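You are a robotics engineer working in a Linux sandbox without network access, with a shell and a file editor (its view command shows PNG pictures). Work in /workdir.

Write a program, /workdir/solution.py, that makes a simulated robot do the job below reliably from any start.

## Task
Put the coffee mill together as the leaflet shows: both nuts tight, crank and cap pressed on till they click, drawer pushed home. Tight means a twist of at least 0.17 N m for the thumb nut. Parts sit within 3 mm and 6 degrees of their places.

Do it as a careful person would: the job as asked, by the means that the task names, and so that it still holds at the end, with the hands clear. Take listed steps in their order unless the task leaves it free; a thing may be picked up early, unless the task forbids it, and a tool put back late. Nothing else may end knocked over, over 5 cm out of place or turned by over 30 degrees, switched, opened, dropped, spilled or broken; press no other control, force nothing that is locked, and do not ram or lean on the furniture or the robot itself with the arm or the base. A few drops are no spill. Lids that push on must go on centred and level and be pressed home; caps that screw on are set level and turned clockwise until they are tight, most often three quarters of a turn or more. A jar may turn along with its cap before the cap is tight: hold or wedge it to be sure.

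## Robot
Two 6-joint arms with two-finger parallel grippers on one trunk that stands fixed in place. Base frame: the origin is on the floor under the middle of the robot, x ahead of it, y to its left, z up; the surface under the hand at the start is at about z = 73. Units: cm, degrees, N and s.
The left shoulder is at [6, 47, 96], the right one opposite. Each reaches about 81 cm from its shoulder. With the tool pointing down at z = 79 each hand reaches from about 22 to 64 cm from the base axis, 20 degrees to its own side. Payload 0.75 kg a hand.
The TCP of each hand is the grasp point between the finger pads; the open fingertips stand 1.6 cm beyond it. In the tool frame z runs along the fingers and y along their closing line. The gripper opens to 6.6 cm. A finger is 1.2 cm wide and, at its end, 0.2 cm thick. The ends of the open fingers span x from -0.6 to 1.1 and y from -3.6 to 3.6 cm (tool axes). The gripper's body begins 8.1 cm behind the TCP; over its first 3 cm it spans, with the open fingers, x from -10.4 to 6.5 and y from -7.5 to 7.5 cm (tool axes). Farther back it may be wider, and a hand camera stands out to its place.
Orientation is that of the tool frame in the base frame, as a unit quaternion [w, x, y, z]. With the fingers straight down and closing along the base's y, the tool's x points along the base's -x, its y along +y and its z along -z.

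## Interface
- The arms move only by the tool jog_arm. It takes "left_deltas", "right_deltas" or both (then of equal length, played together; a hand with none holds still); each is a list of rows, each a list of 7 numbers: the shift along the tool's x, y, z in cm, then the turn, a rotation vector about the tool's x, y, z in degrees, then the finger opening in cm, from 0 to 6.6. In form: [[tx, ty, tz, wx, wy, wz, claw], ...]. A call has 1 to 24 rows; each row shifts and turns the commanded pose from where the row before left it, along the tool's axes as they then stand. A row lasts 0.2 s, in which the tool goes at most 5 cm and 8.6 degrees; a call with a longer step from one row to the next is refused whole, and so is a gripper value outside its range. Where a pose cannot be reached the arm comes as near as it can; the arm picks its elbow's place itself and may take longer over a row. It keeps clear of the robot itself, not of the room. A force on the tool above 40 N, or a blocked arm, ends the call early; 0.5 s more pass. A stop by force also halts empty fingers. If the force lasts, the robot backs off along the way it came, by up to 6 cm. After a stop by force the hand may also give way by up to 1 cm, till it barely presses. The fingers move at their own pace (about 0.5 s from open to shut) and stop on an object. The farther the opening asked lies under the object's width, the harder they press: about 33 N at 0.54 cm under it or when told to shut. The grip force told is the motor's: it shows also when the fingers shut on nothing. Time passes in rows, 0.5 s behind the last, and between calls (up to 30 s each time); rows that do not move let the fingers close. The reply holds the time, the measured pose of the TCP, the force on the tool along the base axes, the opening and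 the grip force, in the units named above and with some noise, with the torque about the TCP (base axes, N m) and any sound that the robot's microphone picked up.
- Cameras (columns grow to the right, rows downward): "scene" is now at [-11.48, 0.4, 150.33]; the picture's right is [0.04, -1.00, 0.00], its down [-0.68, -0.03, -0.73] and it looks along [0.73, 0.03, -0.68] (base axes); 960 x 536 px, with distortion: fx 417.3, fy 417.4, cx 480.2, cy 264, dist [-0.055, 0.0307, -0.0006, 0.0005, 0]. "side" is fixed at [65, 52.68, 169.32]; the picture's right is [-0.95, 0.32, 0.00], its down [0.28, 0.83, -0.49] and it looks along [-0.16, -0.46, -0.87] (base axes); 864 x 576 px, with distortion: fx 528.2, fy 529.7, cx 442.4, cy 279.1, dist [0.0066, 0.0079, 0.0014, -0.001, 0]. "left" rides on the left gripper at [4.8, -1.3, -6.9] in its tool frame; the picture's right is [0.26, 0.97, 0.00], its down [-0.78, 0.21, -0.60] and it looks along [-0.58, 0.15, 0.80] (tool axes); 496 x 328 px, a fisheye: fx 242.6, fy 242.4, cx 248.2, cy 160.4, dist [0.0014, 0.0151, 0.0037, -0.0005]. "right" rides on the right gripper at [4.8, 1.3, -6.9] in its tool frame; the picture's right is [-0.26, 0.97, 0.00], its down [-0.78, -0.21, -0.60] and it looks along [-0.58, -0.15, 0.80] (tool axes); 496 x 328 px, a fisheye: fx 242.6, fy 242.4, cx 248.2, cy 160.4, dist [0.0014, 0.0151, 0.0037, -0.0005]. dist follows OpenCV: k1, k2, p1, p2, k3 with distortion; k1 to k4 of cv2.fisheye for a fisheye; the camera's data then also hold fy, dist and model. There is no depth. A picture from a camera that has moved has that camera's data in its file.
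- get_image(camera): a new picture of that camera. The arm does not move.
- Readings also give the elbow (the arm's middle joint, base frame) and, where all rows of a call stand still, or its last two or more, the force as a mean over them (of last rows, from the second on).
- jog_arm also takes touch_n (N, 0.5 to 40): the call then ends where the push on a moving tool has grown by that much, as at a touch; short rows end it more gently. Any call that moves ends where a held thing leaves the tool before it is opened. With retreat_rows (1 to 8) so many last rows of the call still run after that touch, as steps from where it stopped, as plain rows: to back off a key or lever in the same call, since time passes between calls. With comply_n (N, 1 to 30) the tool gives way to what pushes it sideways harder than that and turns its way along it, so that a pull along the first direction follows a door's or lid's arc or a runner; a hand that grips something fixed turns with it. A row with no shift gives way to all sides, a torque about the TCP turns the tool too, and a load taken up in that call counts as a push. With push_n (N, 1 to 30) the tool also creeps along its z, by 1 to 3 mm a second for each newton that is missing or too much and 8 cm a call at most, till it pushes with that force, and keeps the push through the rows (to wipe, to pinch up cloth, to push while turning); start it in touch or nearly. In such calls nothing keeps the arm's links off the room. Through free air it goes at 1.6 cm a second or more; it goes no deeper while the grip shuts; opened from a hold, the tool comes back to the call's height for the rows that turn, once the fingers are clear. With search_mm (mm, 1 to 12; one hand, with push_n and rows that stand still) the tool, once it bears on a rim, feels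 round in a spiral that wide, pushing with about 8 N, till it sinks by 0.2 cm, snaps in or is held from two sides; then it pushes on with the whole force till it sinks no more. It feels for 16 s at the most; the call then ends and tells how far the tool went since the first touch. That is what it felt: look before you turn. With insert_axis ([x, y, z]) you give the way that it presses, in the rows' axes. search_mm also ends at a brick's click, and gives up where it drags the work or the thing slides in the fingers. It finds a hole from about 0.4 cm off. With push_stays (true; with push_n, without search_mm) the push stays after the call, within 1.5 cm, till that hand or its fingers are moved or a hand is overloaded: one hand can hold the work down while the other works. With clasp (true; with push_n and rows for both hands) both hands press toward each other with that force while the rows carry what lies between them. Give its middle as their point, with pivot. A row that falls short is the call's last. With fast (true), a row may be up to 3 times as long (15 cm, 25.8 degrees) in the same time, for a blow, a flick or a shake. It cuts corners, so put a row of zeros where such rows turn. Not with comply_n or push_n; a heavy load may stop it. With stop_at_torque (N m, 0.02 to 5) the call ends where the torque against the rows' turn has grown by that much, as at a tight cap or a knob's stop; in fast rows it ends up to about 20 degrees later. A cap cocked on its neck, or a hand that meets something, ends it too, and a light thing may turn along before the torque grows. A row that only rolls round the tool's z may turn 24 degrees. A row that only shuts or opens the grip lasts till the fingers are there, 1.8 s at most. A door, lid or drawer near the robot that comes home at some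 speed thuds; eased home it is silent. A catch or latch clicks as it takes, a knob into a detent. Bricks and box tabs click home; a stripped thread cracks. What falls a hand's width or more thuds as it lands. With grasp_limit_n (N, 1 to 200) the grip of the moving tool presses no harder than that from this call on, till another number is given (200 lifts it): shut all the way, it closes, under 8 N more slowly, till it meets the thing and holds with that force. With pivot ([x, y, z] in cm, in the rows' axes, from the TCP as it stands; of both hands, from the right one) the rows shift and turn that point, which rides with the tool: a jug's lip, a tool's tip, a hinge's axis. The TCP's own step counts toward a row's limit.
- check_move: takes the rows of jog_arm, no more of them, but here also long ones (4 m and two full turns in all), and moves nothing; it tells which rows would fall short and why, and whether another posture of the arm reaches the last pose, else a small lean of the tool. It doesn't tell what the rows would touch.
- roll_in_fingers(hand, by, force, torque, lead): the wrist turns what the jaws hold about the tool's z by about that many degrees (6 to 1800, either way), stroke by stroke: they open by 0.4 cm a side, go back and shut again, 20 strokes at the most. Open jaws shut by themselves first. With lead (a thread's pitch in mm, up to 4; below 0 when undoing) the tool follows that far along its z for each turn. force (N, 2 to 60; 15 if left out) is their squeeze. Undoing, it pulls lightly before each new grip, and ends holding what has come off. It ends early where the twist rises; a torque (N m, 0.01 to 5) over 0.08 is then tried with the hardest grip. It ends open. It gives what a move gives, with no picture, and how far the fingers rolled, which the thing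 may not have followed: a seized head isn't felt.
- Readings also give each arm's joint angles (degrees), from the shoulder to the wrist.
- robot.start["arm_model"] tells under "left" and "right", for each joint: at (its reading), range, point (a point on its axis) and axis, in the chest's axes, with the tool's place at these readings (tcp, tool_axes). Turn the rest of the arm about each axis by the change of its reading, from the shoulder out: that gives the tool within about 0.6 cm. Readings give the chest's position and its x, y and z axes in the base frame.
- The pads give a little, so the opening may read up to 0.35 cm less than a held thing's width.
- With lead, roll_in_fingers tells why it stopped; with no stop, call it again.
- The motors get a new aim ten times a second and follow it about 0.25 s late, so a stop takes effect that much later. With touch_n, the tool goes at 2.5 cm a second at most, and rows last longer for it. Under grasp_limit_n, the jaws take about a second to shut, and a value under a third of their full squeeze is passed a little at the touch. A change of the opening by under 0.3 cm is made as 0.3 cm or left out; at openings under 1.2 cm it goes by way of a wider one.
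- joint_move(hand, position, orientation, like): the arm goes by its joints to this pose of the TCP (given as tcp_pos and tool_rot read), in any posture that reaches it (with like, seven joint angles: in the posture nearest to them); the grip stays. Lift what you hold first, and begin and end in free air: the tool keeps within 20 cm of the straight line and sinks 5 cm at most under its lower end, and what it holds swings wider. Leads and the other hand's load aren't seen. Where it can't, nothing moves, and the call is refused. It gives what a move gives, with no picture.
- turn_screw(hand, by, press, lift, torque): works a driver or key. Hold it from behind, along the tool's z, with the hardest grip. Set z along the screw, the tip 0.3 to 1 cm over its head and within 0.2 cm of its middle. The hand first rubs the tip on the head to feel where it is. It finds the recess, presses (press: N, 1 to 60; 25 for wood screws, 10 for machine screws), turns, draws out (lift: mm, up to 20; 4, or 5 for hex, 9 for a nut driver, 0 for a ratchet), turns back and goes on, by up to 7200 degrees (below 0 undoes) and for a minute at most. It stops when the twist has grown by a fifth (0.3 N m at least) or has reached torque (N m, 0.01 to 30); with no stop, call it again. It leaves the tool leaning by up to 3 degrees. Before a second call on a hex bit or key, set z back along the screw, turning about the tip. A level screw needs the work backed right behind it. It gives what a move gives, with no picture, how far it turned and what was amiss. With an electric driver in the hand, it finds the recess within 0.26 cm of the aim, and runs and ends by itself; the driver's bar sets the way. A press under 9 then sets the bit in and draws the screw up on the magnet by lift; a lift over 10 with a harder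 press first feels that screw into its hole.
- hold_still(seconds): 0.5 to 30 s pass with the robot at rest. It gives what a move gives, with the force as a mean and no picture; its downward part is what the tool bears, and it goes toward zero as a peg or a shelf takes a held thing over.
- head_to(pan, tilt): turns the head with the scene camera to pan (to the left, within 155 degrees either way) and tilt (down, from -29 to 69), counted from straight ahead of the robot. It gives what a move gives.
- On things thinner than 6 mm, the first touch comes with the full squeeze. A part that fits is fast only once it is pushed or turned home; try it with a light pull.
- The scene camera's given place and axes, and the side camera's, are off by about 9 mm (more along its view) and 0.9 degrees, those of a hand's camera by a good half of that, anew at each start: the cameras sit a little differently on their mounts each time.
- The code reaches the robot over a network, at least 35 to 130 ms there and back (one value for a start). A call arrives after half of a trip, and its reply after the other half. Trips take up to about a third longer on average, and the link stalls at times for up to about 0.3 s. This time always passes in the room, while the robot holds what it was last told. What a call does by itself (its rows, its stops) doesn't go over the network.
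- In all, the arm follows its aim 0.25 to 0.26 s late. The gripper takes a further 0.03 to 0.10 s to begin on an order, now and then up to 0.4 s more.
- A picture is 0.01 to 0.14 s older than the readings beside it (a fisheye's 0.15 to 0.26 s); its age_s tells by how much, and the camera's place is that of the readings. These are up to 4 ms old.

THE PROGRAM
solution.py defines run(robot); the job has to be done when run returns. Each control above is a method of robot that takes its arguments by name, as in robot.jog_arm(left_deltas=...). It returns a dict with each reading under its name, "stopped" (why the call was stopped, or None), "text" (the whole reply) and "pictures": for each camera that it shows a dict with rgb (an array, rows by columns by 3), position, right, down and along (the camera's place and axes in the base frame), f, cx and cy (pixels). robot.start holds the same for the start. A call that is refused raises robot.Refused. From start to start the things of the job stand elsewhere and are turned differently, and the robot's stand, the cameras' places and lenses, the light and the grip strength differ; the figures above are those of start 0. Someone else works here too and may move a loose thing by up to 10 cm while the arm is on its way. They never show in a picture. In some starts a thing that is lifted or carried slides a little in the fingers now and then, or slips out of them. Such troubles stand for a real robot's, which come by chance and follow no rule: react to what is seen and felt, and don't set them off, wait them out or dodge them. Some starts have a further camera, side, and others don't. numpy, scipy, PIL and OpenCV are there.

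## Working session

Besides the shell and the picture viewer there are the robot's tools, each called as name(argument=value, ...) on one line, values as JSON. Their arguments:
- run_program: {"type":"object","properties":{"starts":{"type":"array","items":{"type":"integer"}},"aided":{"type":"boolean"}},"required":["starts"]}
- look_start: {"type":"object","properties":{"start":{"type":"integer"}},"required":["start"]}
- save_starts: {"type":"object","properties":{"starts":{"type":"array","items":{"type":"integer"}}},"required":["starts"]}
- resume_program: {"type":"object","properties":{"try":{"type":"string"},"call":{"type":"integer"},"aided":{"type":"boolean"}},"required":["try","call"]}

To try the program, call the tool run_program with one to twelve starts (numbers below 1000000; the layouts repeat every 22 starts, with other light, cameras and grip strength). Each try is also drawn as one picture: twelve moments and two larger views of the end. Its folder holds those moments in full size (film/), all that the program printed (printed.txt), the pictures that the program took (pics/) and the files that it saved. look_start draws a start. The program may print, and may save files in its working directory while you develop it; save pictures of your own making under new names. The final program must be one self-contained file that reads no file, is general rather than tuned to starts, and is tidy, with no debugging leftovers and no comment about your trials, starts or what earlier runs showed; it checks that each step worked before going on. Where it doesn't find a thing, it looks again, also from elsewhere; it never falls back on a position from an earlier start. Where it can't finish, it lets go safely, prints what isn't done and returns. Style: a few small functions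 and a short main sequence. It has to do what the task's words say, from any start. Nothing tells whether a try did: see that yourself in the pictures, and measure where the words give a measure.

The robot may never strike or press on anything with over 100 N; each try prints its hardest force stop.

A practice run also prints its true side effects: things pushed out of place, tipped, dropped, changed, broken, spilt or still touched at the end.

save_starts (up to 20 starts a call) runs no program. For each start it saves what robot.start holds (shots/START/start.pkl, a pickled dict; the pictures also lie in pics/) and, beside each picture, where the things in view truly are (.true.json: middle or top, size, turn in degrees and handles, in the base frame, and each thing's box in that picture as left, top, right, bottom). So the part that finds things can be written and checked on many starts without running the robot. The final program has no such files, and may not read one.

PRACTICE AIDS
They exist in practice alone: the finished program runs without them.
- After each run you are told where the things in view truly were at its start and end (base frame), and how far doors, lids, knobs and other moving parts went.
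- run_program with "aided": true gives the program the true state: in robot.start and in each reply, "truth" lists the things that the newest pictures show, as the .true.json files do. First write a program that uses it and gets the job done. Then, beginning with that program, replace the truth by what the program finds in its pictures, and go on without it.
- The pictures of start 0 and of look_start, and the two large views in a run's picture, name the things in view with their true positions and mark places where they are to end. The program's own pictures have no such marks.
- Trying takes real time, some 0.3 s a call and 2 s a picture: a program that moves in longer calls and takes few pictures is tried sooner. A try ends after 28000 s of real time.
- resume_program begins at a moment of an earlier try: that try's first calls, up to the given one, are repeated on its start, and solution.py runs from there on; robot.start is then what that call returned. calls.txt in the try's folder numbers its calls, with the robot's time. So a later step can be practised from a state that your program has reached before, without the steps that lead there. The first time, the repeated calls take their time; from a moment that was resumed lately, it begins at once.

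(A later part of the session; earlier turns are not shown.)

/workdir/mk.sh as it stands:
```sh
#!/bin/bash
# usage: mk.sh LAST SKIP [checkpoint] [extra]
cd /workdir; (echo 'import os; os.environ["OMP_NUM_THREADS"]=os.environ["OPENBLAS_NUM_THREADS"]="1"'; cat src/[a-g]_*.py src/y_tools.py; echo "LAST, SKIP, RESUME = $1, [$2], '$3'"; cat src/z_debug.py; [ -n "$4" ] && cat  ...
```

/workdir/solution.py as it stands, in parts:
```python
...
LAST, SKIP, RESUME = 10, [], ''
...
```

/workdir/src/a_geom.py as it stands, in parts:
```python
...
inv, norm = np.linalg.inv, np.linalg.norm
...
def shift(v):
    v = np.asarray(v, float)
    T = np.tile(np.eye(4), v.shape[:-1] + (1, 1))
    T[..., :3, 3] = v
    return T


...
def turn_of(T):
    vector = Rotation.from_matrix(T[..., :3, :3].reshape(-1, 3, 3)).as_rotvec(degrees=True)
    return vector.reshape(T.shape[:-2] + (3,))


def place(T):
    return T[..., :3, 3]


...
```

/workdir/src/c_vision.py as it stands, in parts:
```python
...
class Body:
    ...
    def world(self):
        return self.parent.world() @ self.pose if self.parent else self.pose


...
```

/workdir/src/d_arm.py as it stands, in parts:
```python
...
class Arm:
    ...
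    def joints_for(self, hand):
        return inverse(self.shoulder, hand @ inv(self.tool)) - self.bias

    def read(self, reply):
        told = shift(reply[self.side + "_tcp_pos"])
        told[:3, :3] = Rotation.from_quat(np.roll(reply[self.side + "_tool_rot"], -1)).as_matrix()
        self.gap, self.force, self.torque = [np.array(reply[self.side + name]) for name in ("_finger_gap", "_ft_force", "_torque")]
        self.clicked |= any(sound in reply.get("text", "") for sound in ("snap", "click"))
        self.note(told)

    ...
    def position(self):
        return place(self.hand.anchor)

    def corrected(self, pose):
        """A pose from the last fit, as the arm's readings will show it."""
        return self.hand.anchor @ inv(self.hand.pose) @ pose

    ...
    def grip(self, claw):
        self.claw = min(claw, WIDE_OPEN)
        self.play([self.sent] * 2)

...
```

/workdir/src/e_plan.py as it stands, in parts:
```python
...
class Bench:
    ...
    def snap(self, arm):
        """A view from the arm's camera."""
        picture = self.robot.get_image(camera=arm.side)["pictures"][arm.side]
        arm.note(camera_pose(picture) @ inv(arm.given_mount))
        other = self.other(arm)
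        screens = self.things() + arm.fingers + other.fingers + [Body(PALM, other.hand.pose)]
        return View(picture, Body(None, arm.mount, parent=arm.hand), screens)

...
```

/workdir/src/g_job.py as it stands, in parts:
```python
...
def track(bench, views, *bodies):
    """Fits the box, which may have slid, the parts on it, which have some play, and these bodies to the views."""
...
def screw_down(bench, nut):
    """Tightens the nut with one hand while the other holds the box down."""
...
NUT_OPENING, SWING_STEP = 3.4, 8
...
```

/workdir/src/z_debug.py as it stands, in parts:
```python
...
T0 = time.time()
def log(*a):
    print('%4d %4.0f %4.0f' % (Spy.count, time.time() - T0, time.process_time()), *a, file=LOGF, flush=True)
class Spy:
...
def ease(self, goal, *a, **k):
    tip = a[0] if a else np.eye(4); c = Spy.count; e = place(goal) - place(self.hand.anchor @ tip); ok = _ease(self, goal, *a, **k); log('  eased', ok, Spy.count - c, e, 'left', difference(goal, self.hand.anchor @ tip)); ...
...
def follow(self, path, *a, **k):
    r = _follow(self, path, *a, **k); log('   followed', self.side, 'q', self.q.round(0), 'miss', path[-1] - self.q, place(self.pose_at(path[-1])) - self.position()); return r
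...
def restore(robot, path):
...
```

```bash
cd /workdir; grep -n "  stroke" runs/038_start35/log.txt | sed -n 56,62p; awk 'NR>0' runs/038_start35/log.txt | grep -v followed | sed -n '/nut z 0.08/,/CHECKPOINT 4/p' | cut -c1-200 | head -70
```

```text
908: 565 1406   73   stroke 5 0 -0.0 0.08 2.36
913: 567 1417   73   stroke 5 0 -0.0 0.09 2.39
918: 569 1428   73   stroke 5 0 -0.0 0.22 2.36
923: 571 1435   73   stroke 2 0 -0.0 0.21 2.36
928: 573 1441   73   stroke 2 0 -0.0 0.19 2.36
934: 576 1449   73   stroke 2 0 -0.0 0.16 2.36
939: 578 1456   73   stroke 2 0 -0.0 0.15 2.36
 564 1398   73   nut z 0.08 sup 0.70 true [-4.5  4.4  8.8] tilt 0 yaw 58.0 err [ 0.03 -0.01  0.08] box 0.65 mill [ 0.    0.29 -1.81]
 565 1406   73    jog l 14 claw 0.0  pos [51.5, 0.68, 84.58] F [-7.8, 4.7, 0.1] M [0.0, -0.23, 0.08] gap 2.36 30.0 
 565 1406   73   stroke 5 0 -0.0 0.08 2.36
 566 1411   73    jog l 12 claw 3.4  pos [51.7, 1.14, 84.28] F [-8.6, 10.6, 0.7] M [-0.22, -0.02, -0.08] gap 3.46 0.0 
 567 1417   73    jog l 13 claw 0.0  pos [51.45, 0.8, 84.39] F [-10.4, 8.5, -0.1] M [0.02, -0.35, 0.09] gap 2.39 30.4 
 567 1417   73   stroke 5 0 -0.0 0.09 2.39
 568 1422   73    jog l 12 claw 3.4  pos [51.7, 1.23, 84.3] F [-8.4, 10.0, 2.3] M [-0.13, -0.02, 0.0] gap 3.38 0.1 
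 569 1428   73    jog l 13 claw 0.0  pos [51.46, 0.82, 84.44] F [-10.9, 7.3, 1.2] M [0.06, -0.24, 0.22] gap 2.36 29.4 
 569 1428   73   stroke 5 0 -0.0 0.22 2.36
 570 1432   73    jog l 6 claw 3.4  pos [51.53, 0.88, 84.36] F [11.8, -10.4, -3.2] M [0.09, 0.17, -0.02] gap 3.44 0.0 
 571 1435   73    jog l 6 claw 0.0  pos [51.45, 0.86, 84.52] F [-10.0, 9.3, 1.6] M [0.11, -0.38, 0.21] gap 2.36 30.5 
 571 1435   73   stroke 2 0 -0.0 0.21 2.36
 572 1438   73    jog l 7 claw 3.4  pos [51.47, 0.87, 84.33] F [12.6, -12.1, -4.7] M [0.1, 0.2, 0.01] gap 3.44 0.1 
 573 1441   73    jog l 6 claw 0.0  pos [51.45, 0.85, 84.49] F [-11.0, 7.3, 2.0] M [0.12, -0.3, 0.19] gap 2.36 30.5 
 573 1441   73   stroke 2 0 -0.0 0.19 2.36
 574 1445   73    jog l 6 claw 3.4  pos [51.47, 0.83, 84.32] F [13.1, -11.5, -3.8] M [0.07, 0.18, -0.04] gap 3.46 0.1 
 575 1446   73   nut z -0.01 sup 0.72 true [-4.5  4.3  8.8] tilt 0 yaw -40.0 err [ 0.02  0.1  -0.02] box 0.49 mill [ 0.03  0.36 -1.97]
 576 1449   73    jog l 6 claw 0.0  pos [51.44, 0.92, 84.48] F [-10.6, 8.0, 2.5] M [0.12, -0.3, 0.16] gap 2.36 30.3 
 576 1449   73   stroke 2 0 -0.0 0.16 2.36
 577 1453   73    jog l 6 claw 3.4  pos [51.62, 1.12, 84.24] F [13.2, -12.3, -4.0] M [0.06, 0.23, 0.0] gap 3.46 0.0 
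 578 1456   73    jog l 5 claw 0.0  pos [51.48, 0.89, 84.39] F [-11.7, 9.3, 2.3] M [0.08, -0.29, 0.15] gap 2.36 30.0 
 578 1456   73   stroke 2 0 -0.0 0.15 2.36
 579 1459   73    jog l 6 claw 3.4  pos [51.5, 0.96, 84.27] F [12.6, -12.3, -2.8] M [0.06, 0.21, -0.02] gap 3.46 0.2 
 580 1461   73    jog l 5 claw 0.0  pos [51.42, 0.96, 84.43] F [-11.5, 9.0, 1.5] M [0.01, -0.31, 0.15] gap 2.36 29.8 
 580 1461   73   stroke 2 0 -0.0 0.15 2.36
 581 1465   73    jog l 6 claw 3.4  pos [51.53, 0.93, 84.21] F [13.7, -12.7, -3.5] M [0.14, 0.12, -0.06] gap 3.35 0.0 
 582 1468   73    jog l 6 claw 0.0  pos [51.45, 0.96, 84.39] F [-11.4, 8.7, 1.7] M [0.04, -0.33, 0.14] gap 2.36 30.0 
 582 1468   73   stroke 2 0 -0.0 0.14 2.36
 583 1472   73    jog l 6 claw 3.4  pos [51.48, 1.03, 84.15] F [13.7, -12.1, -4.7] M [0.11, 0.23, 0.01] gap 3.35 0.1 
 584 1476   73    jog l 6 claw 0.0  pos [51.45, 0.93, 84.33] F [-11.7, 10.2, 0.0] M [0.04, -0.32, 0.16] gap 2.36 30.1 
 584 1476   73   stroke 2 0 -0.0 0.16 2.36
 585 1481   73    jog l 6 claw 3.4  pos [51.61, 0.99, 84.23] F [13.1, -11.6, -4.1] M [0.06, 0.18, -0.01] gap 3.35 0.1 
 586 1481   74   nut z -0.01 sup 0.69 true [-4.5  4.4  8.8] tilt 0 yaw -41.0 err [ 0.02 -0.01 -0.02] box 0.47 mill [ 0.04  0.42 -2.15]
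 587 1484   74    jog l 6 claw 0.0  pos [51.48, 0.89, 84.45] F [-10.8, 8.9, 0.9] M [0.02, -0.32, 0.16] gap 2.36 30.2 
 587 1484   74   stroke 2 0 -0.0 0.16 2.36
 588 1488   74    jog l 6 claw 3.4  pos [51.58, 1.09, 84.24] F [12.5, -12.2, -4.0] M [0.17, 0.07, -0.05] gap 3.35 0.2 
 589 1491   74    jog l 6 claw 0.0  pos [51.45, 0.99, 84.43] F [-10.9, 9.0, 1.5] M [0.04, -0.28, 0.16] gap 2.36 30.0 
 589 1491   74   stroke 2 0 -0.0 0.16 2.36
 590 1494   74    jog l 6 claw 3.4  pos [51.47, 0.95, 84.24] F [13.2, -13.0, -3.6] M [0.06, 0.19, 0.0] gap 3.37 0.1 
 591 1497   74    jog l 6 claw 0.0  pos [51.49, 0.96, 84.43] F [-12.2, 9.1, 1.2] M [0.07, -0.32, 0.14] gap 2.36 29.6 
 591 1497   74   stroke 2 0 -0.0 0.14 2.36
 592 1501   74    jog l 6 claw 3.4  pos [51.43, 0.98, 84.27] F [13.2, -12.7, -3.6] M [0.08, 0.23, -0.02] gap 3.37 0.0 
 593 1504   74    jog l 6 claw 0.0  pos [51.45, 1.02, 84.42] F [-11.1, 8.9, 2.8] M [0.05, -0.34, 0.15] gap 2.36 30.1 
 593 1504   74   stroke 2 0 -0.0 0.15 2.36
 594 1507   74    jog l 6 claw 3.4  pos [51.66, 1.2, 84.29] F [12.9, -12.1, -4.4] M [0.05, 0.23, 0.0] gap 3.37 0.1 
 595 1510   74    jog l 6 claw 0.0  pos [51.48, 1.02, 84.47] F [-11.3, 9.3, 1.7] M [0.03, -0.33, 0.15] gap 2.36 29.9 
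 595 1510   74   stroke 2 0 -0.0 0.15 2.36
 596 1514   74    jog l 6 claw 3.4  pos [51.59, 1.02, 84.22] F [13.2, -13.7, -4.7] M [0.05, 0.18, 0.02] gap 3.37 0.1 
 597 1515   74   nut z -0.02 sup 0.69 true [-4.4  4.5  8.8] tilt 0 yaw -42.0 err [-0.07 -0.01 -0.03] box 0.48 mill [ 0.04  0.47 -2.42]
 598 1519   74    jog l 6 claw 0.0  pos [51.44, 1.06, 84.42] F [-12.3, 10.3, 2.0] M [0.06, -0.31, 0.14] gap 2.36 29.3 
 598 1519   74   stroke 2 0 -0.0 0.14 2.36
 599 1523   74    jog l 6 claw 3.4  pos [51.49, 1.09, 84.19] F [13.8, -11.4, -3.9] M [0.13, 0.21, 0.01] gap 3.37 0.0 
 600 1525   74    jog l 2 claw 3.4  pos [51.51, 1.09, 84.19] F [2.3, -3.0, -1.7] M [0.01, -0.14, -0.01] gap 3.37 0.1 
 601 1527   74    jog l 6 claw 3.4  pos [51.54, 1.18, 88.28] F [0.5, -0.2, -6.0] M [-0.18, -0.11, 0.02] gap 3.37 0.1 
 602 1529   74    jog r 3 claw 0.0  pos [54.17, -9.21, 83.23] F [1.9, 2.1, -1.4] M [0.06, -0.17, -0.06] gap 0.0 22.3 
 603 1530   74    jog r 6 claw 0.0  pos [54.34, -9.52, 87.07] F [2.0, 1.9, -5.2] M [0.17, -0.13, -0.08] gap 0.0 22.2 
 603 1530   74 CHECKPOINT 4 call 603
```

```bash
cd /workdir; for s in 22 33 34 35 36 37 38 39 40; do echo "== $s"; grep -v followed runs/038_start$s/log.txt | grep -B1 "  stroke [0-9] 0 " | grep jog | awk '{print $NF}' | sort -n | awk '{a[NR]=$1} END{print "finger force", a[1], a[int(NR/2)], a[NR]}'; done
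```

```text
== 22
finger force 32.4 33.0 33.8
== 33
finger force 32.4 33.0 34.0
== 34
finger force 32.0 33.0 33.7
== 35
finger force 29.3 30.0 30.9
== 36
finger force 32.3 33.0 34.1
== 37
finger force 32.4 33.0 33.7
== 38
finger force 32.1 33.0 33.8
== 39
finger force 32.3 33.0 34.0
== 40
finger force 32.2 33.0 33.7
```

```bash
cd /workdir; grep -l "stop_at_torque" -r --include=*.py . | head -20; grep -h "stop_at_torque" -r --include=*.py . | sort | uniq -c | sort -rn | cut -c1-220 | head; ls runs/038_start35/ | grep nut | tail -20; ls runs/038_start33/ | grep nut | head -8
```

```text
./x2.py
./runs/016_start6/solution.py
./runs/025_start2/solution.py
./runs/023_start9/solution.py
./runs/022_start6/solution.py
./runs/026_start2/solution.py
./runs/023_start2/solution.py
./runs/023_start11/solution.py
./runs/022_start2/solution.py
./runs/023_start6/solution.py
./runs/024_start2/solution.py
      6         stopped = arm.follow(arm.joints_for(hands[1:]), 9, stop_at_torque=torque)
      2         stopped = arm.follow(arm.joints_for(hands[1:]), stop_at_torque=0.3)
      2         st=a.play(forward(a.shoulder,q+off+(a.q-q[0])*np.linspace(1,0,len(q))[:,None]),stop_at_torque=.25);log('end err',place(hands[-1])-a.position(),a.reply['text'][-300:] if st else '')
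      1         stopped = arm.follow(arm.joints_for(hands[1:]), 3, stop_at_torque=torque)
      1         stopped = arm.follow(arm.joints_for(hands[1:]), 20, claw=0, stop_at_torque=torque)
o_0465_nut.jpg
o_0498_nut.jpg
o_0531_nut.jpg
o_0564_nut.jpg
o_0597_nut.jpg
o_0710_nut.jpg
o_0743_nut.jpg
o_0776_nut.jpg
o_0809_nut.jpg
o_0449_nut.jpg
o_0482_nut.jpg
o_0515_nut.jpg
o_0548_nut.jpg
o_0667_nut.jpg
o_0700_nut.jpg
o_0733_nut.jpg
o_0772_nut.jpg
```

```bash
cd /workdir; for r in 022_start6 022_start2 023_start9 023_start2 023_start6 023_start11 024_start2 025_start2 026_start2; do echo == $r; grep "stop_at_torque" runs/$r/log.txt | grep '!!' | cut -c1-330 | tail -4; grep -c "stop_at_torque" runs/$r/log.txt; done 2>&1 | head -60; python3 -c "
from PIL import Image
import numpy as np
a=[np.array(Image.open(f)) for f in ['runs/038_start35/o_0564_nut.jpg','runs/038_start35/o_0597_nut.jpg','runs/038_start33/o_0548_nut.jpg']]
Image.fromarray(np.concatenate(a,1)).save('v/a.png')"
```

```text
== 022_start6
90
== 022_start2
0
== 023_start9
0
== 023_start2
0
== 023_start6
0
== 023_start11
0
== 024_start2
32
== 025_start2
14
== 026_start2
90
```

View /workdir/v/a.png

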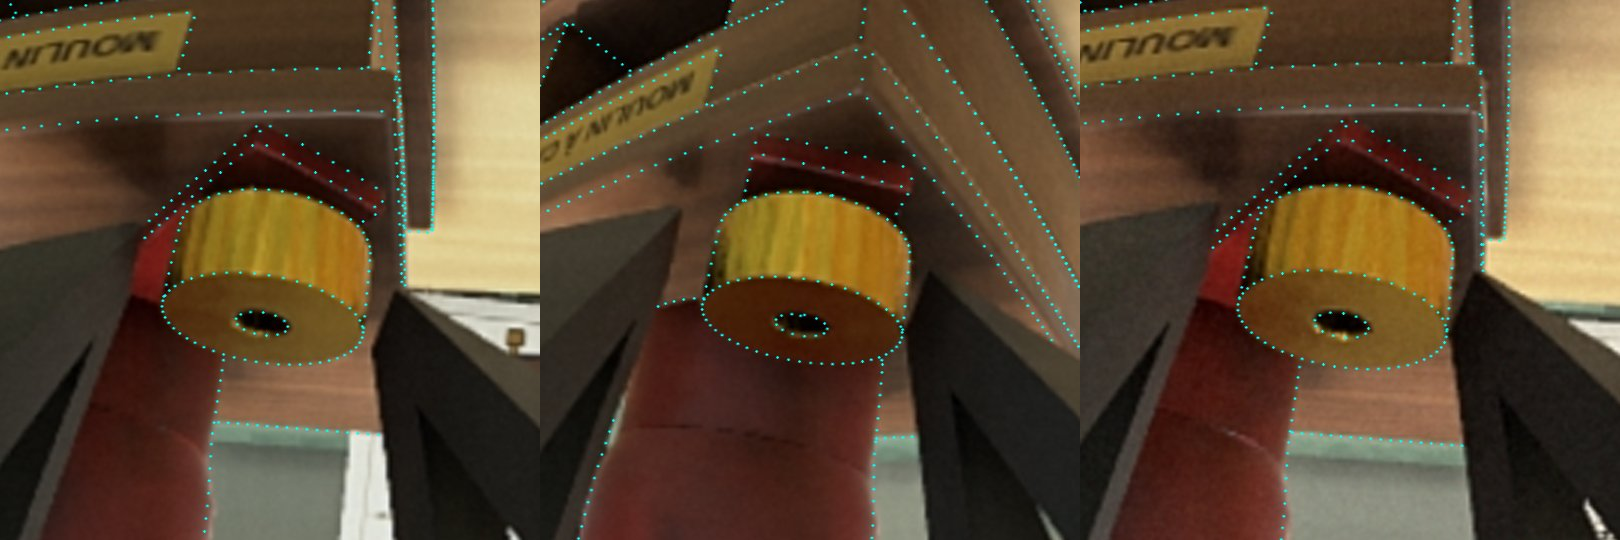

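```bash
cd /workdir; cat > x8.py <<'EOF'

def turn_until_tight(bench, arm, nut, grasps):
    def look(lift=0):
        track(bench, [bench.snap(arm)])
        return shift(lift * Z) @ arm.corrected(bench.mill.world() @ nut.goal) @ grasps
    R = bench.robot
    class Opt:
        opt = {}
        Refused = R.Refused
        def jog_arm(s, **k): return R.jog_arm(**k, **s.opt)
        def __getattr__(s, n): return getattr(R, n)
    arm.robot = O = Opt()
    def one(hands, claw=0, pace=20, force=0, rest=0, **opt):
        if norm(place(hands[0]) - arm.position()) > 0.25: arm.ease(hands[0], tolerance=0.15)
        arm.grip(claw); m0 = arm.torque; T0 = arm.hand.anchor
        O.opt = opt; why = ''
        try: arm.follow(arm.joints_for(hands[1:]), pace, None, force * Z)
        except Trouble as e: why = str(e)
        O.opt = {}; m1 = arm.torque; turned = turn_of(arm.hand.anchor @ inv(T0))[2]; later = []
        for _ in range(rest): arm.read(R.hold_still(seconds=1)); later.append(arm.torque[2])
        arm.grip(NUT_OPENING)
        log('EXP', len(hands) - 1, claw, pace, force, opt, 'turned %.1f' % turned, 'M', m0[2], m1[2], later, 'open', arm.torque[2], why)
        done = int(np.clip(np.ceil(abs(turned) / 8), 1, len(hands) - 1))
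        arm.follow(arm.joints_for(hands[:done][::-1]), 20, NUT_OPENING)
    hands = look()
    for _ in range(2): one(hands, NUT_OPENING)
    for t in (0.05, 0.1, 0.2): one(hands, NUT_OPENING, stop_at_torque=t)
    one(hands, rest=3); hands = look()
    for t in (0.06, 0.1, 0.14, 0.17, 0.2, 0.25, 0.3):
        one(hands, stop_at_torque=t)
    hands = look()
    one(hands, pace=1, rest=2); hands = look()
    for f in (-5, -10, 5):
        one(hands, force=f); one(hands, force=f); hands = look()
    for lift in (-0.2, -0.35, 0.2):
        hands = look(lift); arm.ease(shift(0.3 * Z) @ hands[0], tolerance=0.1); arm.ease(hands[0], tolerance=0.1); log('LIFT', lift)
        one(hands); one(hands); one(hands, stop_at_torque=0.2)
    hands = look()
    for d in (-0.3, 0.3):
        h = hands @ shift(d * X); log('ALONG X', d); arm.ease(h[0], tolerance=0.08); one(h); one(h)
    hands = look()
    for d in (0.3, 0.6):
        h = hands @ shift(d * Z); log('DEEPER', d); arm.ease(h[0], tolerance=0.08); one(h); one(h); one(h, stop_at_torque=0.2)
    hands = look()
    arm.follow(arm.joints_for(hands[1:]), 20, NUT_OPENING); log('UNDO')
    back = hands[::-1]
    for _ in range(2): one(back, NUT_OPENING)
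    for t in (0.06, 0.1, 0.14, 0.17, 0.2, 0.25, 0.3):
        one(back, stop_at_torque=t); look()
def run(robot):
    robot = Spy(robot)
    try:
        bench, _ = restore(robot, RESUME)
        nut = bench.parts[3]; screw_down(bench, nut)
    except Exception: log(traceback.format_exc()); print(traceback.format_exc()[-300:])
EOF
./mk.sh 10 "" /workdir/runs/038_start35/ck_4.pkl x8.py; sed -n 600,606p runs/038_start35/calls.txt
```

```text
2096 solution.py
600 1190.5 s jog_arm
601 1192.3 s jog_arm
602 1193.6 s jog_arm
603 1195.4 s jog_arm
604 1200.7 s jog_arm
605 1206.2 s jog_arm
606 1207.2 s jog_arm
```

resume_program(try="038_start35", call=603, aided=true)

```text
start 35: the program ran to its end; ended at 1781 s after 271 calls; force stops 0; side effects: none; picture: runs/039_start35/film.png
truly, at the start (base frame, cm): burr spindle middle [62.4, 28.6, 79.5], turned -67.0 degrees; burr ring middle [50.0, 17.0, 75.3], turned -90.0 degrees; bean hopper middle [64.0, -35.2, 77.2], turned -144.0 degrees; hopper lid middle [51.2, -31.7, 75.4], turned -178.0 degrees; setting collar middle [40.7, -7.9, 74.5], turned -140.0 degrees; grounds drawer middle [50.1, -19.1, 76.4], turned 49.0 degrees; thumb nut middle [47.8, -40.6, 74.0], turned -111.0 degrees; thumb nut middle [42.1, -1.9, 75.3], turned 48.0 degrees; mill crank middle [62.9, 14.6, 75.6], turned 92.0 degrees; mill box middle [55.5, -4.5, 79.1], turned -90.0 degrees; coffee mill board middle [54.5, -4.5, 73.7], turned -90.0 degrees
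truly, at the end (base frame, cm): burr spindle middle [55.2, -3.4, 87.1], turned -154.0 degrees; burr ring middle [55.3, -3.5, 83.6], turned -22.0 degrees; bean hopper middle [55.3, -3.4, 84.8], turned -48.0 degrees; hopper lid middle [51.2, -31.7, 75.4], turned -178.0 degrees; setting collar middle [40.3, -7.9, 74.4], turned -145.0 degrees; grounds drawer middle [50.1, -19.1, 76.4], turned 49.0 degrees; thumb nut middle [51.1, 1.2, 83.3], turned -65.0 degrees; thumb nut middle [42.1, -1.9, 75.3], turned 48.0 degrees; mill crank middle [62.7, 14.6, 75.6], turned 89.0 degrees; spindle cap middle [64.8, -6.9, 75.4], turned -26.0 degrees; mill box middle [55.3, -3.4, 79.1], turned -93.0 degrees; coffee mill board middle [54.5, -4.5, 73.7], turned -90.0 degrees; coffee mill leaflet middle [81.0, 18.8, 86.3], turned -96.0 degrees
```

```bash
cd /workdir; grep "EXP\|nut z\|LIFT\|ALONG\|DEEPER\|UNDO\|TROUBLE\|Error" runs/039_start35/log.txt | sed 's/np.float64//g' | cut -c1-200
```

```text
 620  938    3   nut z 0.06 sup 0.74 true [-4.4  4.5  8.8] tilt 0 yaw -43.0 err [-0.08 -0.02  0.06] box 0.70 mill [ 0.04  0.43 -2.34]
 628  945    3 EXP 5 3.4 20 0 {} turned -40.1 M 0.1 -0.01 [] open -0.03 
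 632  952    3 EXP 5 3.4 20 0 {} turned -40.0 M -0.02 0.06 [] open 0.06 
 636  959    3 EXP 5 3.4 20 0 {'stop_at_torque': 0.05} turned -39.6 M 0.01 0.05 [] open 0.05 
 640  966    3 EXP 5 3.4 20 0 {'stop_at_torque': 0.1} turned -39.9 M -0.05 0.05 [] open 0.07 
 644  973    3 EXP 5 3.4 20 0 {'stop_at_torque': 0.2} turned -40.0 M -0.06 0.02 [] open 0.07 
 651  986    4 EXP 5 0 20 0 {} turned -40.0 M -0.06 0.21 [(0.2), (0.18), (0.12)] open 0.06 
 653  989    4   nut z 0.05 sup 0.73 true [-4.4  4.5  8.8] tilt 0 yaw -45.0 err [-0.07 -0.01  0.05] box 0.61 mill [ 0.07  0.48 -2.33]
 657  996    4 EXP 5 0 20 0 {'stop_at_torque': 0.06} turned -39.8 M -0.09 0.19 [] open 0.08 
 661 1004    4 EXP 5 0 20 0 {'stop_at_torque': 0.1} turned -40.1 M -0.1 0.22 [] open 0.08 
 665 1015    4 EXP 5 0 20 0 {'stop_at_torque': 0.14} turned -39.9 M -0.1 0.21 [] open 0.1 
 669 1024    4 EXP 5 0 20 0 {'stop_at_torque': 0.17} turned -39.2 M -0.13 0.23 [] open 0.06 
 673 1038    4 EXP 5 0 20 0 {'stop_at_torque': 0.2} turned -39.4 M -0.01 0.27 [] open 0.06 
 677 1051    4 EXP 5 0 20 0 {'stop_at_torque': 0.25} turned -40.0 M 0.12 0.22 [] open 0.11 
 681 1065    4 EXP 5 0 20 0 {'stop_at_torque': 0.3} turned -39.2 M -0.09 0.26 [] open 0.08 
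 683 1070    4   nut z 0.05 sup 0.73 true [-4.4  4.4  8.8] tilt 0 yaw -51.0 err [0.   0.06 0.05] box 0.64 mill [ 0.1   0.53 -3.01]
 690 1096    4 EXP 5 0 1 0 {} turned -40.0 M 0.07 0.25 [(0.23), (0.23)] open 0.09 
 692 1101    4   nut z 0.04 sup 0.73 true [-4.4  4.4  8.8] tilt 0 yaw -53.0 err [0.   0.06 0.04] box 0.60 mill [ 0.12  0.54 -3.33]
 695 1111    4 EXP 5 0 20 -5 {} turned -39.9 M -0.06 0.29 [] open 0.08 
 699 1125    4 EXP 5 0 20 -5 {} turned -39.1 M 0.06 0.32 [] open 0.05 
 701 1130    5   nut z 0.04 sup 0.71 true [-4.4  4.5  8.8] tilt 0 yaw -54.0 err [ 0.01 -0.03  0.04] box 0.65 mill [ 0.12  0.55 -3.34]
 704 1140    5 EXP 5 0 20 -10 {} turned -38.9 M -0.15 0.28 [] open 0.05 
 708 1153    5 EXP 5 0 20 -10 {} turned -39.0 M -0.02 0.32 [] open 0.08 
 710 1158    5   nut z 0.05 sup 0.74 true [-4.3  4.5  8.8] tilt 0 yaw -55.0 err [-0.09 -0.04  0.05] box 0.65 mill [ 0.17  0.57 -3.31]
 713 1167    5 EXP 5 0 20 5 {} turned -39.0 M -0.02 0.3 [] open 0.09 
 717 1180    5 EXP 5 0 20 5 {} turned -39.0 M -0.14 0.3 [] open 0.07 
 719 1185    5   nut z 0.04 sup 0.72 true [-4.4  4.4  8.8] tilt 0 yaw -56.0 err [-0.02  0.03  0.03] box 0.66 mill [ 0.14  0.58 -3.52]
 720 1186    5   nut z 0.05 sup 0.73 true [-4.4  4.4  8.8] tilt 0 yaw -56.0 err [-0.02  0.03  0.04] box 0.66 mill [ 0.13  0.58 -3.54]
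 725 1192    5 LIFT -0.2
 728 1202    5 EXP 5 0 20 0 {} turned -39.2 M -0.06 0.36 [] open 0.13 
 732 1216    5 EXP 5 0 20 0 {} turned -38.8 M -0.04 0.27 [] open 0.12 
 736 1231    5 EXP 5 0 20 0 {'stop_at_torque': 0.2} turned -39.0 M 0.01 0.39 [] open 0.11 
 738 1235    5   nut z 0.05 sup 0.73 true [-4.4  4.4  8.8] tilt 0 yaw -57.0 err [-0.01  0.03  0.04] box 0.64 mill [ 0.14  0.59 -3.61]
 741 1238    6 LIFT -0.35
 744 1246    6 EXP 5 0 20 0 {} turned -38.4 M -0.1 0.37 [] open 0.07 
 748 1258    6 EXP 5 0 20 0 {} turned -39.0 M 0.0 0.35 [] open 0.09 
 752 1271    6 EXP 5 0 20 0 {'stop_at_torque': 0.2} turned -38.7 M -0.11 0.34 [] open 0.07 
 754 1275    6   nut z 0.05 sup 0.73 true [-4.4  4.3  8.8] tilt 0 yaw -58.0 err [-0.02  0.13  0.05] box 0.64 mill [ 0.14  0.6  -3.77]
 754 1275    6 LIFT 0.2
 757 1282    6 EXP 5 0 20 0 {} turned -39.5 M -0.17 0.19 [] open 0.08 
 761 1292    6 EXP 5 0 20 0 {} turned -39.0 M -0.09 0.34 [] open 0.1 
 765 1302    6 EXP 5 0 20 0 {'stop_at_torque': 0.2} turned -38.9 M -0.12 0.35 [] open 0.1 
 767 1306    6   nut z 0.07 sup 0.69 true [-4.4  4.4  8.8] tilt 0 yaw -60.0 err [-0.02  0.04  0.06] box 0.65 mill [ 0.16  0.63 -3.81]
 767 1306    6 ALONG X -0.3
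 772 1313    6 EXP 5 0 20 0 {} turned -39.8 M 0.02 0.18 [] open -0.01 
 776 1324    6 EXP 5 0 20 0 {} turned -39.7 M -0.12 0.2 [] open 0.1 
 777 1328    6 ALONG X 0.3
 782 1337    6 EXP 5 0 20 0 {} turned -38.4 M -0.11 0.3 [] open 0.06 
 786 1348    6 EXP 5 0 20 0 {} turned -38.7 M -0.07 0.43 [] open 0.12 
 788 1351    6   nut z 0.04 sup 0.73 true [-4.4  4.4  8.8] tilt 0 yaw -62.0 err [-0.01  0.04  0.04] box 0.64 mill [ 0.04  0.8  -3.73]
 788 1351    6 DEEPER 0.3
 798 1363    6 EXP 5 0 20 0 {} turned -39.4 M -0.01 0.19 [] open 0.11 
 802 1372    6 EXP 5 0 20 0 {} turned -39.2 M -0.2 0.35 [] open 0.15 
 806 1387    7 EXP 5 0 20 0 {'stop_at_torque': 0.2} turned -39.6 M -0.19 0.29 [] open 0.12 
 807 1391    7 DEEPER 0.6
 816 1413    7 EXP 5 0 20 0 {} turned -38.8 M -0.48 0.64 [] open 0.03 
 820 1430    7 EXP 5 0 20 0 {} turned -38.5 M -0.45 0.32 [] open 0.07 
 824 1449    7 EXP 5 0 20 0 {'stop_at_torque': 0.2} turned -39.2 M -0.47 0.28 [] open 0.04 
 826 1454    7   nut z 0.04 sup 0.76 true [-4.3  4.5  8.8] tilt 0 yaw -72.0 err [-0.1  -0.04  0.04] box 0.63 mill [-0.18  1.08 -3.37]
 827 1458    7 UNDO
 830 1464    7 EXP 5 3.4 20 0 {} turned 39.8 M 0.04 -0.04 [] open -0.06 
 834 1473    7 EXP 5 3.4 20 0 {} turned 40.3 M 0.01 -0.02 [] open -0.03 
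 838 1489    7 EXP 5 0 20 0 {'stop_at_torque': 0.06} turned 38.9 M -0.05 -0.34 [] open -0.08 
 840 1494    7   nut z -0.03 sup 0.76 true [-4.3  4.5  8.8] tilt 0 yaw -71.0 err [-0.09 -0.04 -0.03] box 0.46 mill [-0.18  1.18 -3.21]
 843 1504    7 EXP 5 0 20 0 {'stop_at_torque': 0.1} turned 39.3 M 0.22 -0.27 [] open -0.05 
 845 1508    7   nut z -0.01 sup 0.75 true [-4.3  4.5  8.8] tilt 0 yaw -70.0 err [-0.09 -0.04 -0.02] box 0.46 mill [-0.18  1.2  -3.09]
 848 1518    7 EXP 5 0 20 0 {'stop_at_torque': 0.14} turned 39.2 M 0.07 -0.29 [] open -0.06 
 850 1522    8   nut z -0.02 sup 0.78 true [-4.3  4.5  8.8] tilt 0 yaw -69.0 err [-0.09 -0.04 -0.03] box 0.46 mill [-0.18  1.21 -3.03]
 853 1532    8 EXP 5 0 20 0 {'stop_at_torque': 0.17} turned 38.9 M 0.05 -0.35 [] open -0.11 
 855 1537    8   nut z -0.03 sup 0.75 true [-4.4  4.5  8.8] tilt 0 yaw -68.0 err [ 0.01 -0.03 -0.03] box 0.45 mill [-0.21  1.21 -2.92]
 858 1547    8 EXP 5 0 20 0 {'stop_at_torque': 0.2} turned 39.1 M 0.18 -0.3 [] open -0.07 
 860 1551    8   nut z -0.03 sup 0.75 true [-4.4  4.4  8.8] tilt 0 yaw -67.0 err [ 0.    0.06 -0.03] box 0.46 mill [-0.21  1.22 -2.75]
 863 1561    8 EXP 5 0 20 0 {'stop_at_torque': 0.25} turned 39.0 M -0.04 -0.32 [] open -0.08 
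 865 1566    8   nut z -0.02 sup 0.76 true [-4.4  4.4  8.8] tilt 0 yaw -66.0 err [ 0.    0.07 -0.02] box 0.44 mill [-0.18  1.22 -2.66]
 868 1574    8 EXP 5 0 20 0 {'stop_at_torque': 0.3} turned 39.0 M -0.06 -0.42 [] open -0.07 
 870 1579    8   nut z -0.02 sup 0.75 true [-4.4  4.4  8.8] tilt 0 yaw -65.0 err [ 0.    0.07 -0.02] box 0.45 mill [-0.2   1.23 -2.68]
```

```bash
cd /workdir; for s in 36 38 33; do echo == $s; grep "CHECKPOINT\|  nut z\|overview" runs/038_start$s/log.txt | sed -n '/CHECKPOINT 3/,/CHECKPOINT 6/p' | sed 's/true \[.*box/ /; s/board.*true/ /' | awk '{$2="";$3="";print}' | cut -c1-100; done | awk 'NR%1==0' | grep -v "^$" | awk '/nut z/{n++; if ($4>0.2 && n%4) next} {print}'; cat runs/03[5-8]_*/log.txt | grep "claw 0.0" | awk '{print FILENAME, $NF}' | grep -v "'" | awk '{printf "%d\n", $2+0.5}' | sort -n | uniq -c | tail -22
```

```text
== 36
344   CHECKPOINT 3 call 344
349   overview mill [ 0.12 -0.1 1.53] sup 0.57 [ 0. -0.1 1. ]
484   nut z 0.56 sup 0.71 0.57 mill [-0.06 -0.04 0.47]
528   nut z 0.32 sup 0.72 0.58 mill [ 0.11 0.15 -0.55]
561   nut z 0.15 sup 0.71 0.59 mill [ 0.13 0.15 -1.59]
572   nut z 0.10 sup 0.72 0.56 mill [ 0.13 0.15 -1.59]
583   nut z 0.05 sup 0.74 0.44 mill [ 0.13 0.28 -1.66]
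590   CHECKPOINT 4 call 590
595   overview mill [ 0.11 0.23 -1.62] sup 0.59 [ 0.1 0.3 -1. ]
698   nut z 0.61 sup 0.75 0.56 mill [ 0.1 0.07 -0.89]
742   nut z 0.49 sup 0.74 0.54 mill [-0.02 -0.11 -2.29]
789   nut z 0.35 sup 0.77 0.57 mill [-0.18 -0.28 -3.82]
833   nut z 0.25 sup 0.76 0.56 mill [-0.22 -0.4 -4.34]
855   nut z 0.16 sup 0.76 0.55 mill [-0.32 -0.48 -5.11]
866   nut z 0.13 sup 0.76 0.58 mill [-0.36 -0.53 -5.48]
877   nut z 0.09 sup 0.78 0.57 mill [-0.43 -0.54 -5.6 ]
888   nut z 0.05 sup 0.76 0.56 mill [-0.47 -0.54 -5.81]
899   nut z 0.04 sup 0.76 0.57 mill [-0.53 -0.61 -6.62]
905   CHECKPOINT 5 call 905
910   overview mill [-0.41 -0.65 -6.91] sup 0.61 [-0.5 -0.6 -7. ]
995   CHECKPOINT 6 call 995
== 38
349   CHECKPOINT 3 call 349
355   overview mill [ 0.04 -0.04 0.11] sup 0.65 [0. 0. 0.]
448   nut z 0.65 sup 0.69 0.55 mill [-0.1 0.1 0.03]
492   nut z 0.44 sup 0.68 0.58 mill [-0.06 0.15 -0.01]
536   nut z 0.21 sup 0.71 0.54 mill [-0.05 0.14 -0.04]
547   nut z 0.15 sup 0.67 0.56 mill [0.02 0.21 0.29]
558   nut z 0.10 sup 0.70 0.52 mill [-0.01 0.17 -0.06]
569   nut z 0.00 sup 0.73 0.36 mill [-0.02 0.2 -0.09]
579   CHECKPOINT 4 call 579
584   overview mill [ 0.02 0.14 -0. ] sup 0.63 [0. 0.2 0. ]
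594   overview mill [ 0.02 0.13 -0.02] sup 0.63 [0. 0.2 0. ]
616   overview mill [ 0.02 0.13 -0.11] sup 0.62 [0. 0.2 0. ]
704   nut z 0.74 sup 0.76 0.62 mill [ 0.06 0.1 -0.21]
752   nut z 0.64 sup 0.78 0.59 mill [-0. -0.09 -1.62]
796   nut z 0.50 sup 0.74 0.58 mill [-0.14 -0.3 -3.14]
840   nut z 0.37 sup 0.77 0.60 mill [-0.38 -0.43 -5.07]
884   nut z 0.25 sup 0.75 0.58 mill [-0.55 -0.66 -6.95]
906   nut z 0.18 sup 0.75 0.59 mill [-0.62 -0.71 -7.7 ]
917   nut z 0.14 sup 0.74 0.59 mill [-0.68 -0.73 -7.89]
929   CHECKPOINT 5 call 929
935   overview mill [-0.77 -0.78 -8.3 ] sup 0.66 [-0.8 -0.7 -8. ]
1015   CHECKPOINT 6 call 1015
== 33
347   CHECKPOINT 3 call 347
352   overview mill [0.11 0.02 0.22] sup 0.64 [0. 0. 0.]
422   nut z 0.67 sup 0.70 0.62 mill [-0.07 0.11 0.16]
471   nut z 0.48 sup 0.71 0.62 mill [-0.04 0.28 -0.32]
515   nut z 0.26 sup 0.70 0.60 mill [-0.05 0.42 -1.2 ]
526   nut z 0.20 sup 0.73 0.62 mill [-0.04 0.44 -1.45]
537   nut z 0.15 sup 0.69 0.60 mill [-0.04 0.46 -1.73]
548   nut z 0.08 sup 0.70 0.61 mill [-0.03 0.5 -1.96]
560   CHECKPOINT 4 call 560
564   overview mill [-0. 0.44 -2.05] sup 0.59 [ 0. 0.4 -2. ]
640   nut z 0.64 sup 0.79 0.57 mill [ 0.09 0.43 -2.22]
689   nut z 0.47 sup 0.79 0.57 mill [ 0.23 0.35 -1.22]
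733   nut z 0.25 sup 0.81 0.58 mill [0.42 0.21 0.52]
744   nut z 0.20 sup 0.80 0.55 mill [0.47 0.17 1.11]
761   nut z 0.14 sup 0.75 0.54 mill [0.43 0.1 1.71]
772   nut z 0.09 sup 0.81 0.56 mill [0.47 0.09 1.5 ]
783   nut z 0.05 sup 0.76 0.53 mill [0.41 0.03 2.14]
791   CHECKPOINT 5 call 791
797   overview mill [ 0.54 -0.05 2.86] sup 0.63 [0.5 0. 3. ]
876   CHECKPOINT 6 call 876
      2 0
      2 20
     33 21
     35 22
     91 23
    104 24
    240 25
   1039 26
     40 27
    157 28
    233 29
   1321 30
    521 31
    651 32
  10428 33
    699 34
```

```bash
cd /workdir; for s in 22 33 34 35 36 37 38 39 40; do echo "== $s"; grep "CHECKPOINT [789]\|  sits\|  top\|pressed\|> press_home\|snap\|click\|TROUBLE in press" runs/038_start$s/log.txt | sed -n '/CHECKPOINT 7/,/CHECKPOINT 9/p' | grep -v CHECK| sed 's/claw.*pos//; s/ M \[.*!!/ /' | awk '{$2="";$3="";print}' | cut -c1-170; done
```

```text
== 22
1158   sits mill crank True [0.1 0.17] sup 0.58 360 true [-0.1 -3.8 17.1] tilt 1 yaw -90.0 err [0.07 0.03 0. ]
1158   > press_home
1165   top [ 0.06 -0.13 0.13 0.76 0.58 -0.76] sup 0.58 true [-0.1 -3.8 17.1] tilt 1 yaw -90.0 err [ 0.09 -0.12 -0.02]
1187   jog l 1 [55.6, 0.51, 92.98] F [-6.1, 5.9, 21.4] ['heard: snap']
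1188   pressed True 14 left tilt 41 az -37 [-6.1, 5.9, 21.4]
1248   sits spindle cap True [0.18 0.16] sup 0.65 94 true [-0. -0.1 17.7] tilt 1 yaw -26.0 err [ 0. 0.1 -0.02]
1248   > press_home
1255   TROUBLE in press_home the box is not where it was
1268   sits spindle cap True [0.16 0.16] sup 0.72 104 true [-0. -0.1 17.7] tilt 1 yaw -26.0 err [ 0. 0.1 -0.04]
1268   > press_home
1273   top [-0.01 -0.09 0.2 0.56 0.18 -0. ] sup 0.78 true [-0. -0.1 17.7] tilt 1 yaw -26.0 err [-0. 0. 0.]
1284   jog l 1 [55.45, 0.53, 94.83] F [1.0, 0.9, 6.4] ['heard: snap']
1286   pressed True 2 left tilt 39 az -36 [2.0, -1.2, 7.9]
== 33
1611   sits mill crank True [0.23 0.16] sup 0.58 258 true [-0.2 -3.9 17.1] tilt 1 yaw -89.0 err [0.2 0.12 0.1 ]
1611   > press_home
1619   top [-0.06 -0.09 0.19 0.4 0.19 -0.91] sup 0.37 true [-0.2 -3.9 17.1] tilt 1 yaw -89.0 err [0.09 0.03 0.06]
1644   jog r 1 [56.03, -5.14, 92.84] F [-6.1, -5.0, 22.6] ['heard: snap']
1645   pressed True 14 right tilt 34 az 27 [-6.1, -5.0, 22.6]
1703   jog r 2 [56.11, -5.68, 93.61] F [-0.2, -0.4, -0.9] ['heard: snap']
1706   sits spindle cap True [0.18 0.24] sup 0.74 105 true [-0. -0.3 17.7] tilt 2 yaw -83.0 err [ 0.02 0.3 -0.02]
1706   > press_home
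== 34
1237   sits mill crank True [0.08 0.17] sup 0.56 364 true [-0.4 -3.8 17.2] tilt 0 yaw -93.0 err [ 0.37 0.02 -0.12]
1237   > press_home
1245   top [ 0.03 -0.04 0.16 1.78 0.58 -2.19] sup 0.54 true [-0.4 -3.8 17.2] tilt 0 yaw -93.0 err [ 0.27 -0.07 -0.15]
1268   jog r 1 [55.63, 0.43, 92.65] F [-4.3, -4.7, 23.0] ['heard: snap']
1269   pressed True 15 right tilt 42 az 37 [-4.3, -4.7, 23.0]
1328   sits spindle cap True [0.14 0.2 ] sup 0.74 104 true [-0. -0.1 17.7] tilt 1 yaw -45.0 err [ 0. 0.1 -0.06]
1328   > press_home
1333   top [ 0.01 -0.07 0.16 0.42 0.17 -0. ] sup 0.67 true [-0. -0.1 17.7] tilt 1 yaw -45.0 err [ 0.02 0.03 -0.04]
1345   jog l 1 [55.83, 0.34, 93.99] F [0.9, -0.1, 6.2] ['heard: snap']
1347   pressed True 2 left tilt 44 az -37 [4.9, -5.1, 7.7]
== 35
1165   sits mill crank True [0.09 0.1 ] sup 0.60 343 true [ 0. -3.9 17.1] tilt 1 yaw -93.0 err [-0. 0.14 -0.01]
1165   > press_home
1174   top [ 0.09 0.02 0.07 2.68 -1.58 0.73] sup 0.64 true [ 0. -3.9 17.1] tilt 1 yaw -93.0 err [ 0.1 0.08 -0.21]
1195   jog r 1 [55.1, -4.05, 92.88] F [6.9, 6.8, 25.3] ['heard: snap']
1196   pressed True 13 right tilt 37 az 39 [6.9, 6.8, 25.3]
1307   jog r 2 [54.94, 1.51, 93.39] F [-2.5, -3.2, -1.9] ['heard: snap']
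1310   sits spindle cap True [0.17 0.21] sup 0.73 106 true [-0.1 -0.2 17.7] tilt 2 yaw -67.0 err [ 0.06 0.21 -0.03]
1310   > press_home
== 36
1241   sits mill crank True [0.04 0.19] sup 0.58 238 true [ 0.2 -4.1 17. ] tilt 3 yaw -94.0 err [-0.2 0.34 0.04]
1241   > press_home
1248   top [ 0.09 -0.1 0.17 3.22 -0.35 1.72] sup 0.55 true [ 0.2 -4.1 17. ] tilt 3 yaw -94.0 err [-0. 0.16 -0.05]
1274   jog r 1 [55.03, -0.04, 92.53] F [-4.5, -4.1, 22.2] ['heard: snap']
1275   pressed True 17 right tilt 45 az 29 [-4.5, -4.1, 22.2]
1348   sits spindle cap True [-0.02 0.15] sup 0.49 45 true [-0.1 -0.3 17.7] tilt 2 yaw 118.0 err [ 0.06 0.31 -0.2 ]
1348   > press_home
1354   TROUBLE in press_home the box is not where it was
1367   sits spindle cap True [0.17 0.24] sup 0.69 102 true [-0.1 -0.3 17.7] tilt 2 yaw 118.0 err [ 0.06 0.31 -0.03]
1367   > press_home
1372   top [-0.05 -0.16 0.19 0.8 -0.03 0. ] sup 0.74 true [-0.1 -0.3 17.7] tilt 2 yaw 118.0 err [ 0.01 0.14 -0.01]
1386   jog l 1 [54.68, -0.78, 95.14] F [8.5, -9.8, 9.1] ['heard: snap']
1387   pressed True 2 left tilt 40 az -36 [8.5, -9.8, 9.1]
== 37
1598   sits mill crank True [0.13 0.17] sup 0.52 287 true [ 0. -3.9 17.1] tilt 1 yaw -91.0 err [-0.03 0.13 0.03]
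1598   > press_home
1607   top [ 0.09 -0.05 0.13 2.89 -0.35 -0.79] sup 0.52 true [ 0. -3.9 17.1] tilt 1 yaw -91.0 err [-0.01 0. -0.17]
1631   jog r 1 [55.78, -4.18, 92.7] F [0.0, -0.3, 21.7] ['heard: snap']
1632   pressed True 14 right tilt 36 az 39 [0.0, -0.3, 21.7]
1683   jog r 1 [55.41, -4.15, 93.11] F [2.2, 2.4, 7.1] ['heard: snap']
1691   sits spindle cap True [-0.03 0.13] sup 0.73 94 true [ 0.1 -0.1 17.5] tilt 0 yaw 109.0 err [-0.1 0.1 -0. ]
1691   > press_home
== 38
1327   sits mill crank True [0.06 0.08] sup 0.53 315 true [ 0. -3.9 17.1] tilt 1 yaw -96.0 err [-0.05 0.16 -0.04]
1327   > press_home
1335   top [ 0.06 0.02 0.1 2.61 -0.71 2.83] sup 0.51 true [ 0. -3.9 17.1] tilt 1 yaw -96.0 err [ 0.18 0.12 -0.17]
1358   jog r 1 [54.78, -0.77, 92.59] F [-1.9, -0.5, 22.3] ['heard: snap']
1359   pressed True 14 right tilt 45 az 40 [-1.9, -0.5, 22.3]
1422   jog r 1 [54.61, -0.46, 92.6] F [1.8, 1.0, 5.8] ['heard: snap']
1430   sits spindle cap True [0.02 0.21] sup 0.56 97 true [ 0. -0.2 17.5] tilt 2 yaw -178.0 err [-0.03 0.2 0.02]
1430   > press_home
== 39
1152   sits mill crank True [-0.06 0.21] sup 0.58 338 true [ 0.2 -3.9 17.2] tilt 1 yaw -89.0 err [-0.2 0.13 -0.2 ]
1152   > press_home
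1159   top [ 0.15 -0.02 0.11 1.88 -1.94 2.58] sup 0.58 true [ 0.2 -3.9 17.2] tilt 1 yaw -89.0 err [ 0.07 0.06 -0.21]
1181   jog r 1 [55.15, 0.78, 92.67] F [-8.4, -8.7, 20.0] ['heard: snap']
1182   pressed True 13 right tilt 46 az 37 [-8.4, -8.7, 20.0]
1243   jog r 2 [54.83, 1.07, 93.16] F [8.0, 9.9, 0.9] ['heard: snap']
1246   sits spindle cap True [0.05 0.14] sup 0.65 89 true [ 0. -0.2 17.7] tilt 1 yaw 173.0 err [ 0. 0.2 -0.15]
1246   > press_home
== 40
1292   sits mill crank True [0.08 0.15] sup 0.49 317 true [ 0.2 -3.8 17.1] tilt 1 yaw -88.0 err [-0.23 0.02 -0.02]
1292   > press_home
1300   top [ 0.05 -0.12 0.14 -1.43 0.08 1.47] sup 0.37 true [ 0.3 -3.9 17.1] tilt 1 yaw -88.0 err [-0.18 0.04 0.13]
1323   jog l 1 [55.59, 0.18, 93.2] F [2.8, -4.5, 21.3] ['heard: snap']
1324   pressed True 13 left tilt 44 az -36 [2.8, -4.5, 21.3]
1389   sits spindle cap True [0.16 0.18] sup 0.69 104 true [ 0. -0.3 17.7] tilt 2 yaw 43.0 err [-0.01 0.3 -0.04]
1389   > press_home
1396   TROUBLE in press_home the box is not where it was
1412   sits spindle cap True [0.15 0.18] sup 0.65 103 true [ 0. -0.3 17.7] tilt 2 yaw 43.0 err [-0.01 0.3 -0.05]
1412   > press_home
1418   top [ 0.01 -0.08 0.2 0.86 0.05 -0. ] sup 0.72 true [ 0. -0.3 17.7] tilt 2 yaw 43.0 err [ 0. 0.2 -0. ]
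1435   jog l 1 [55.91, 0.47, 94.51] F [-0.4, 2.9, 7.9] ['heard: snap']
1436   pressed True 6 left tilt 43 az -32 [-0.4, 2.9, 7.9]
```

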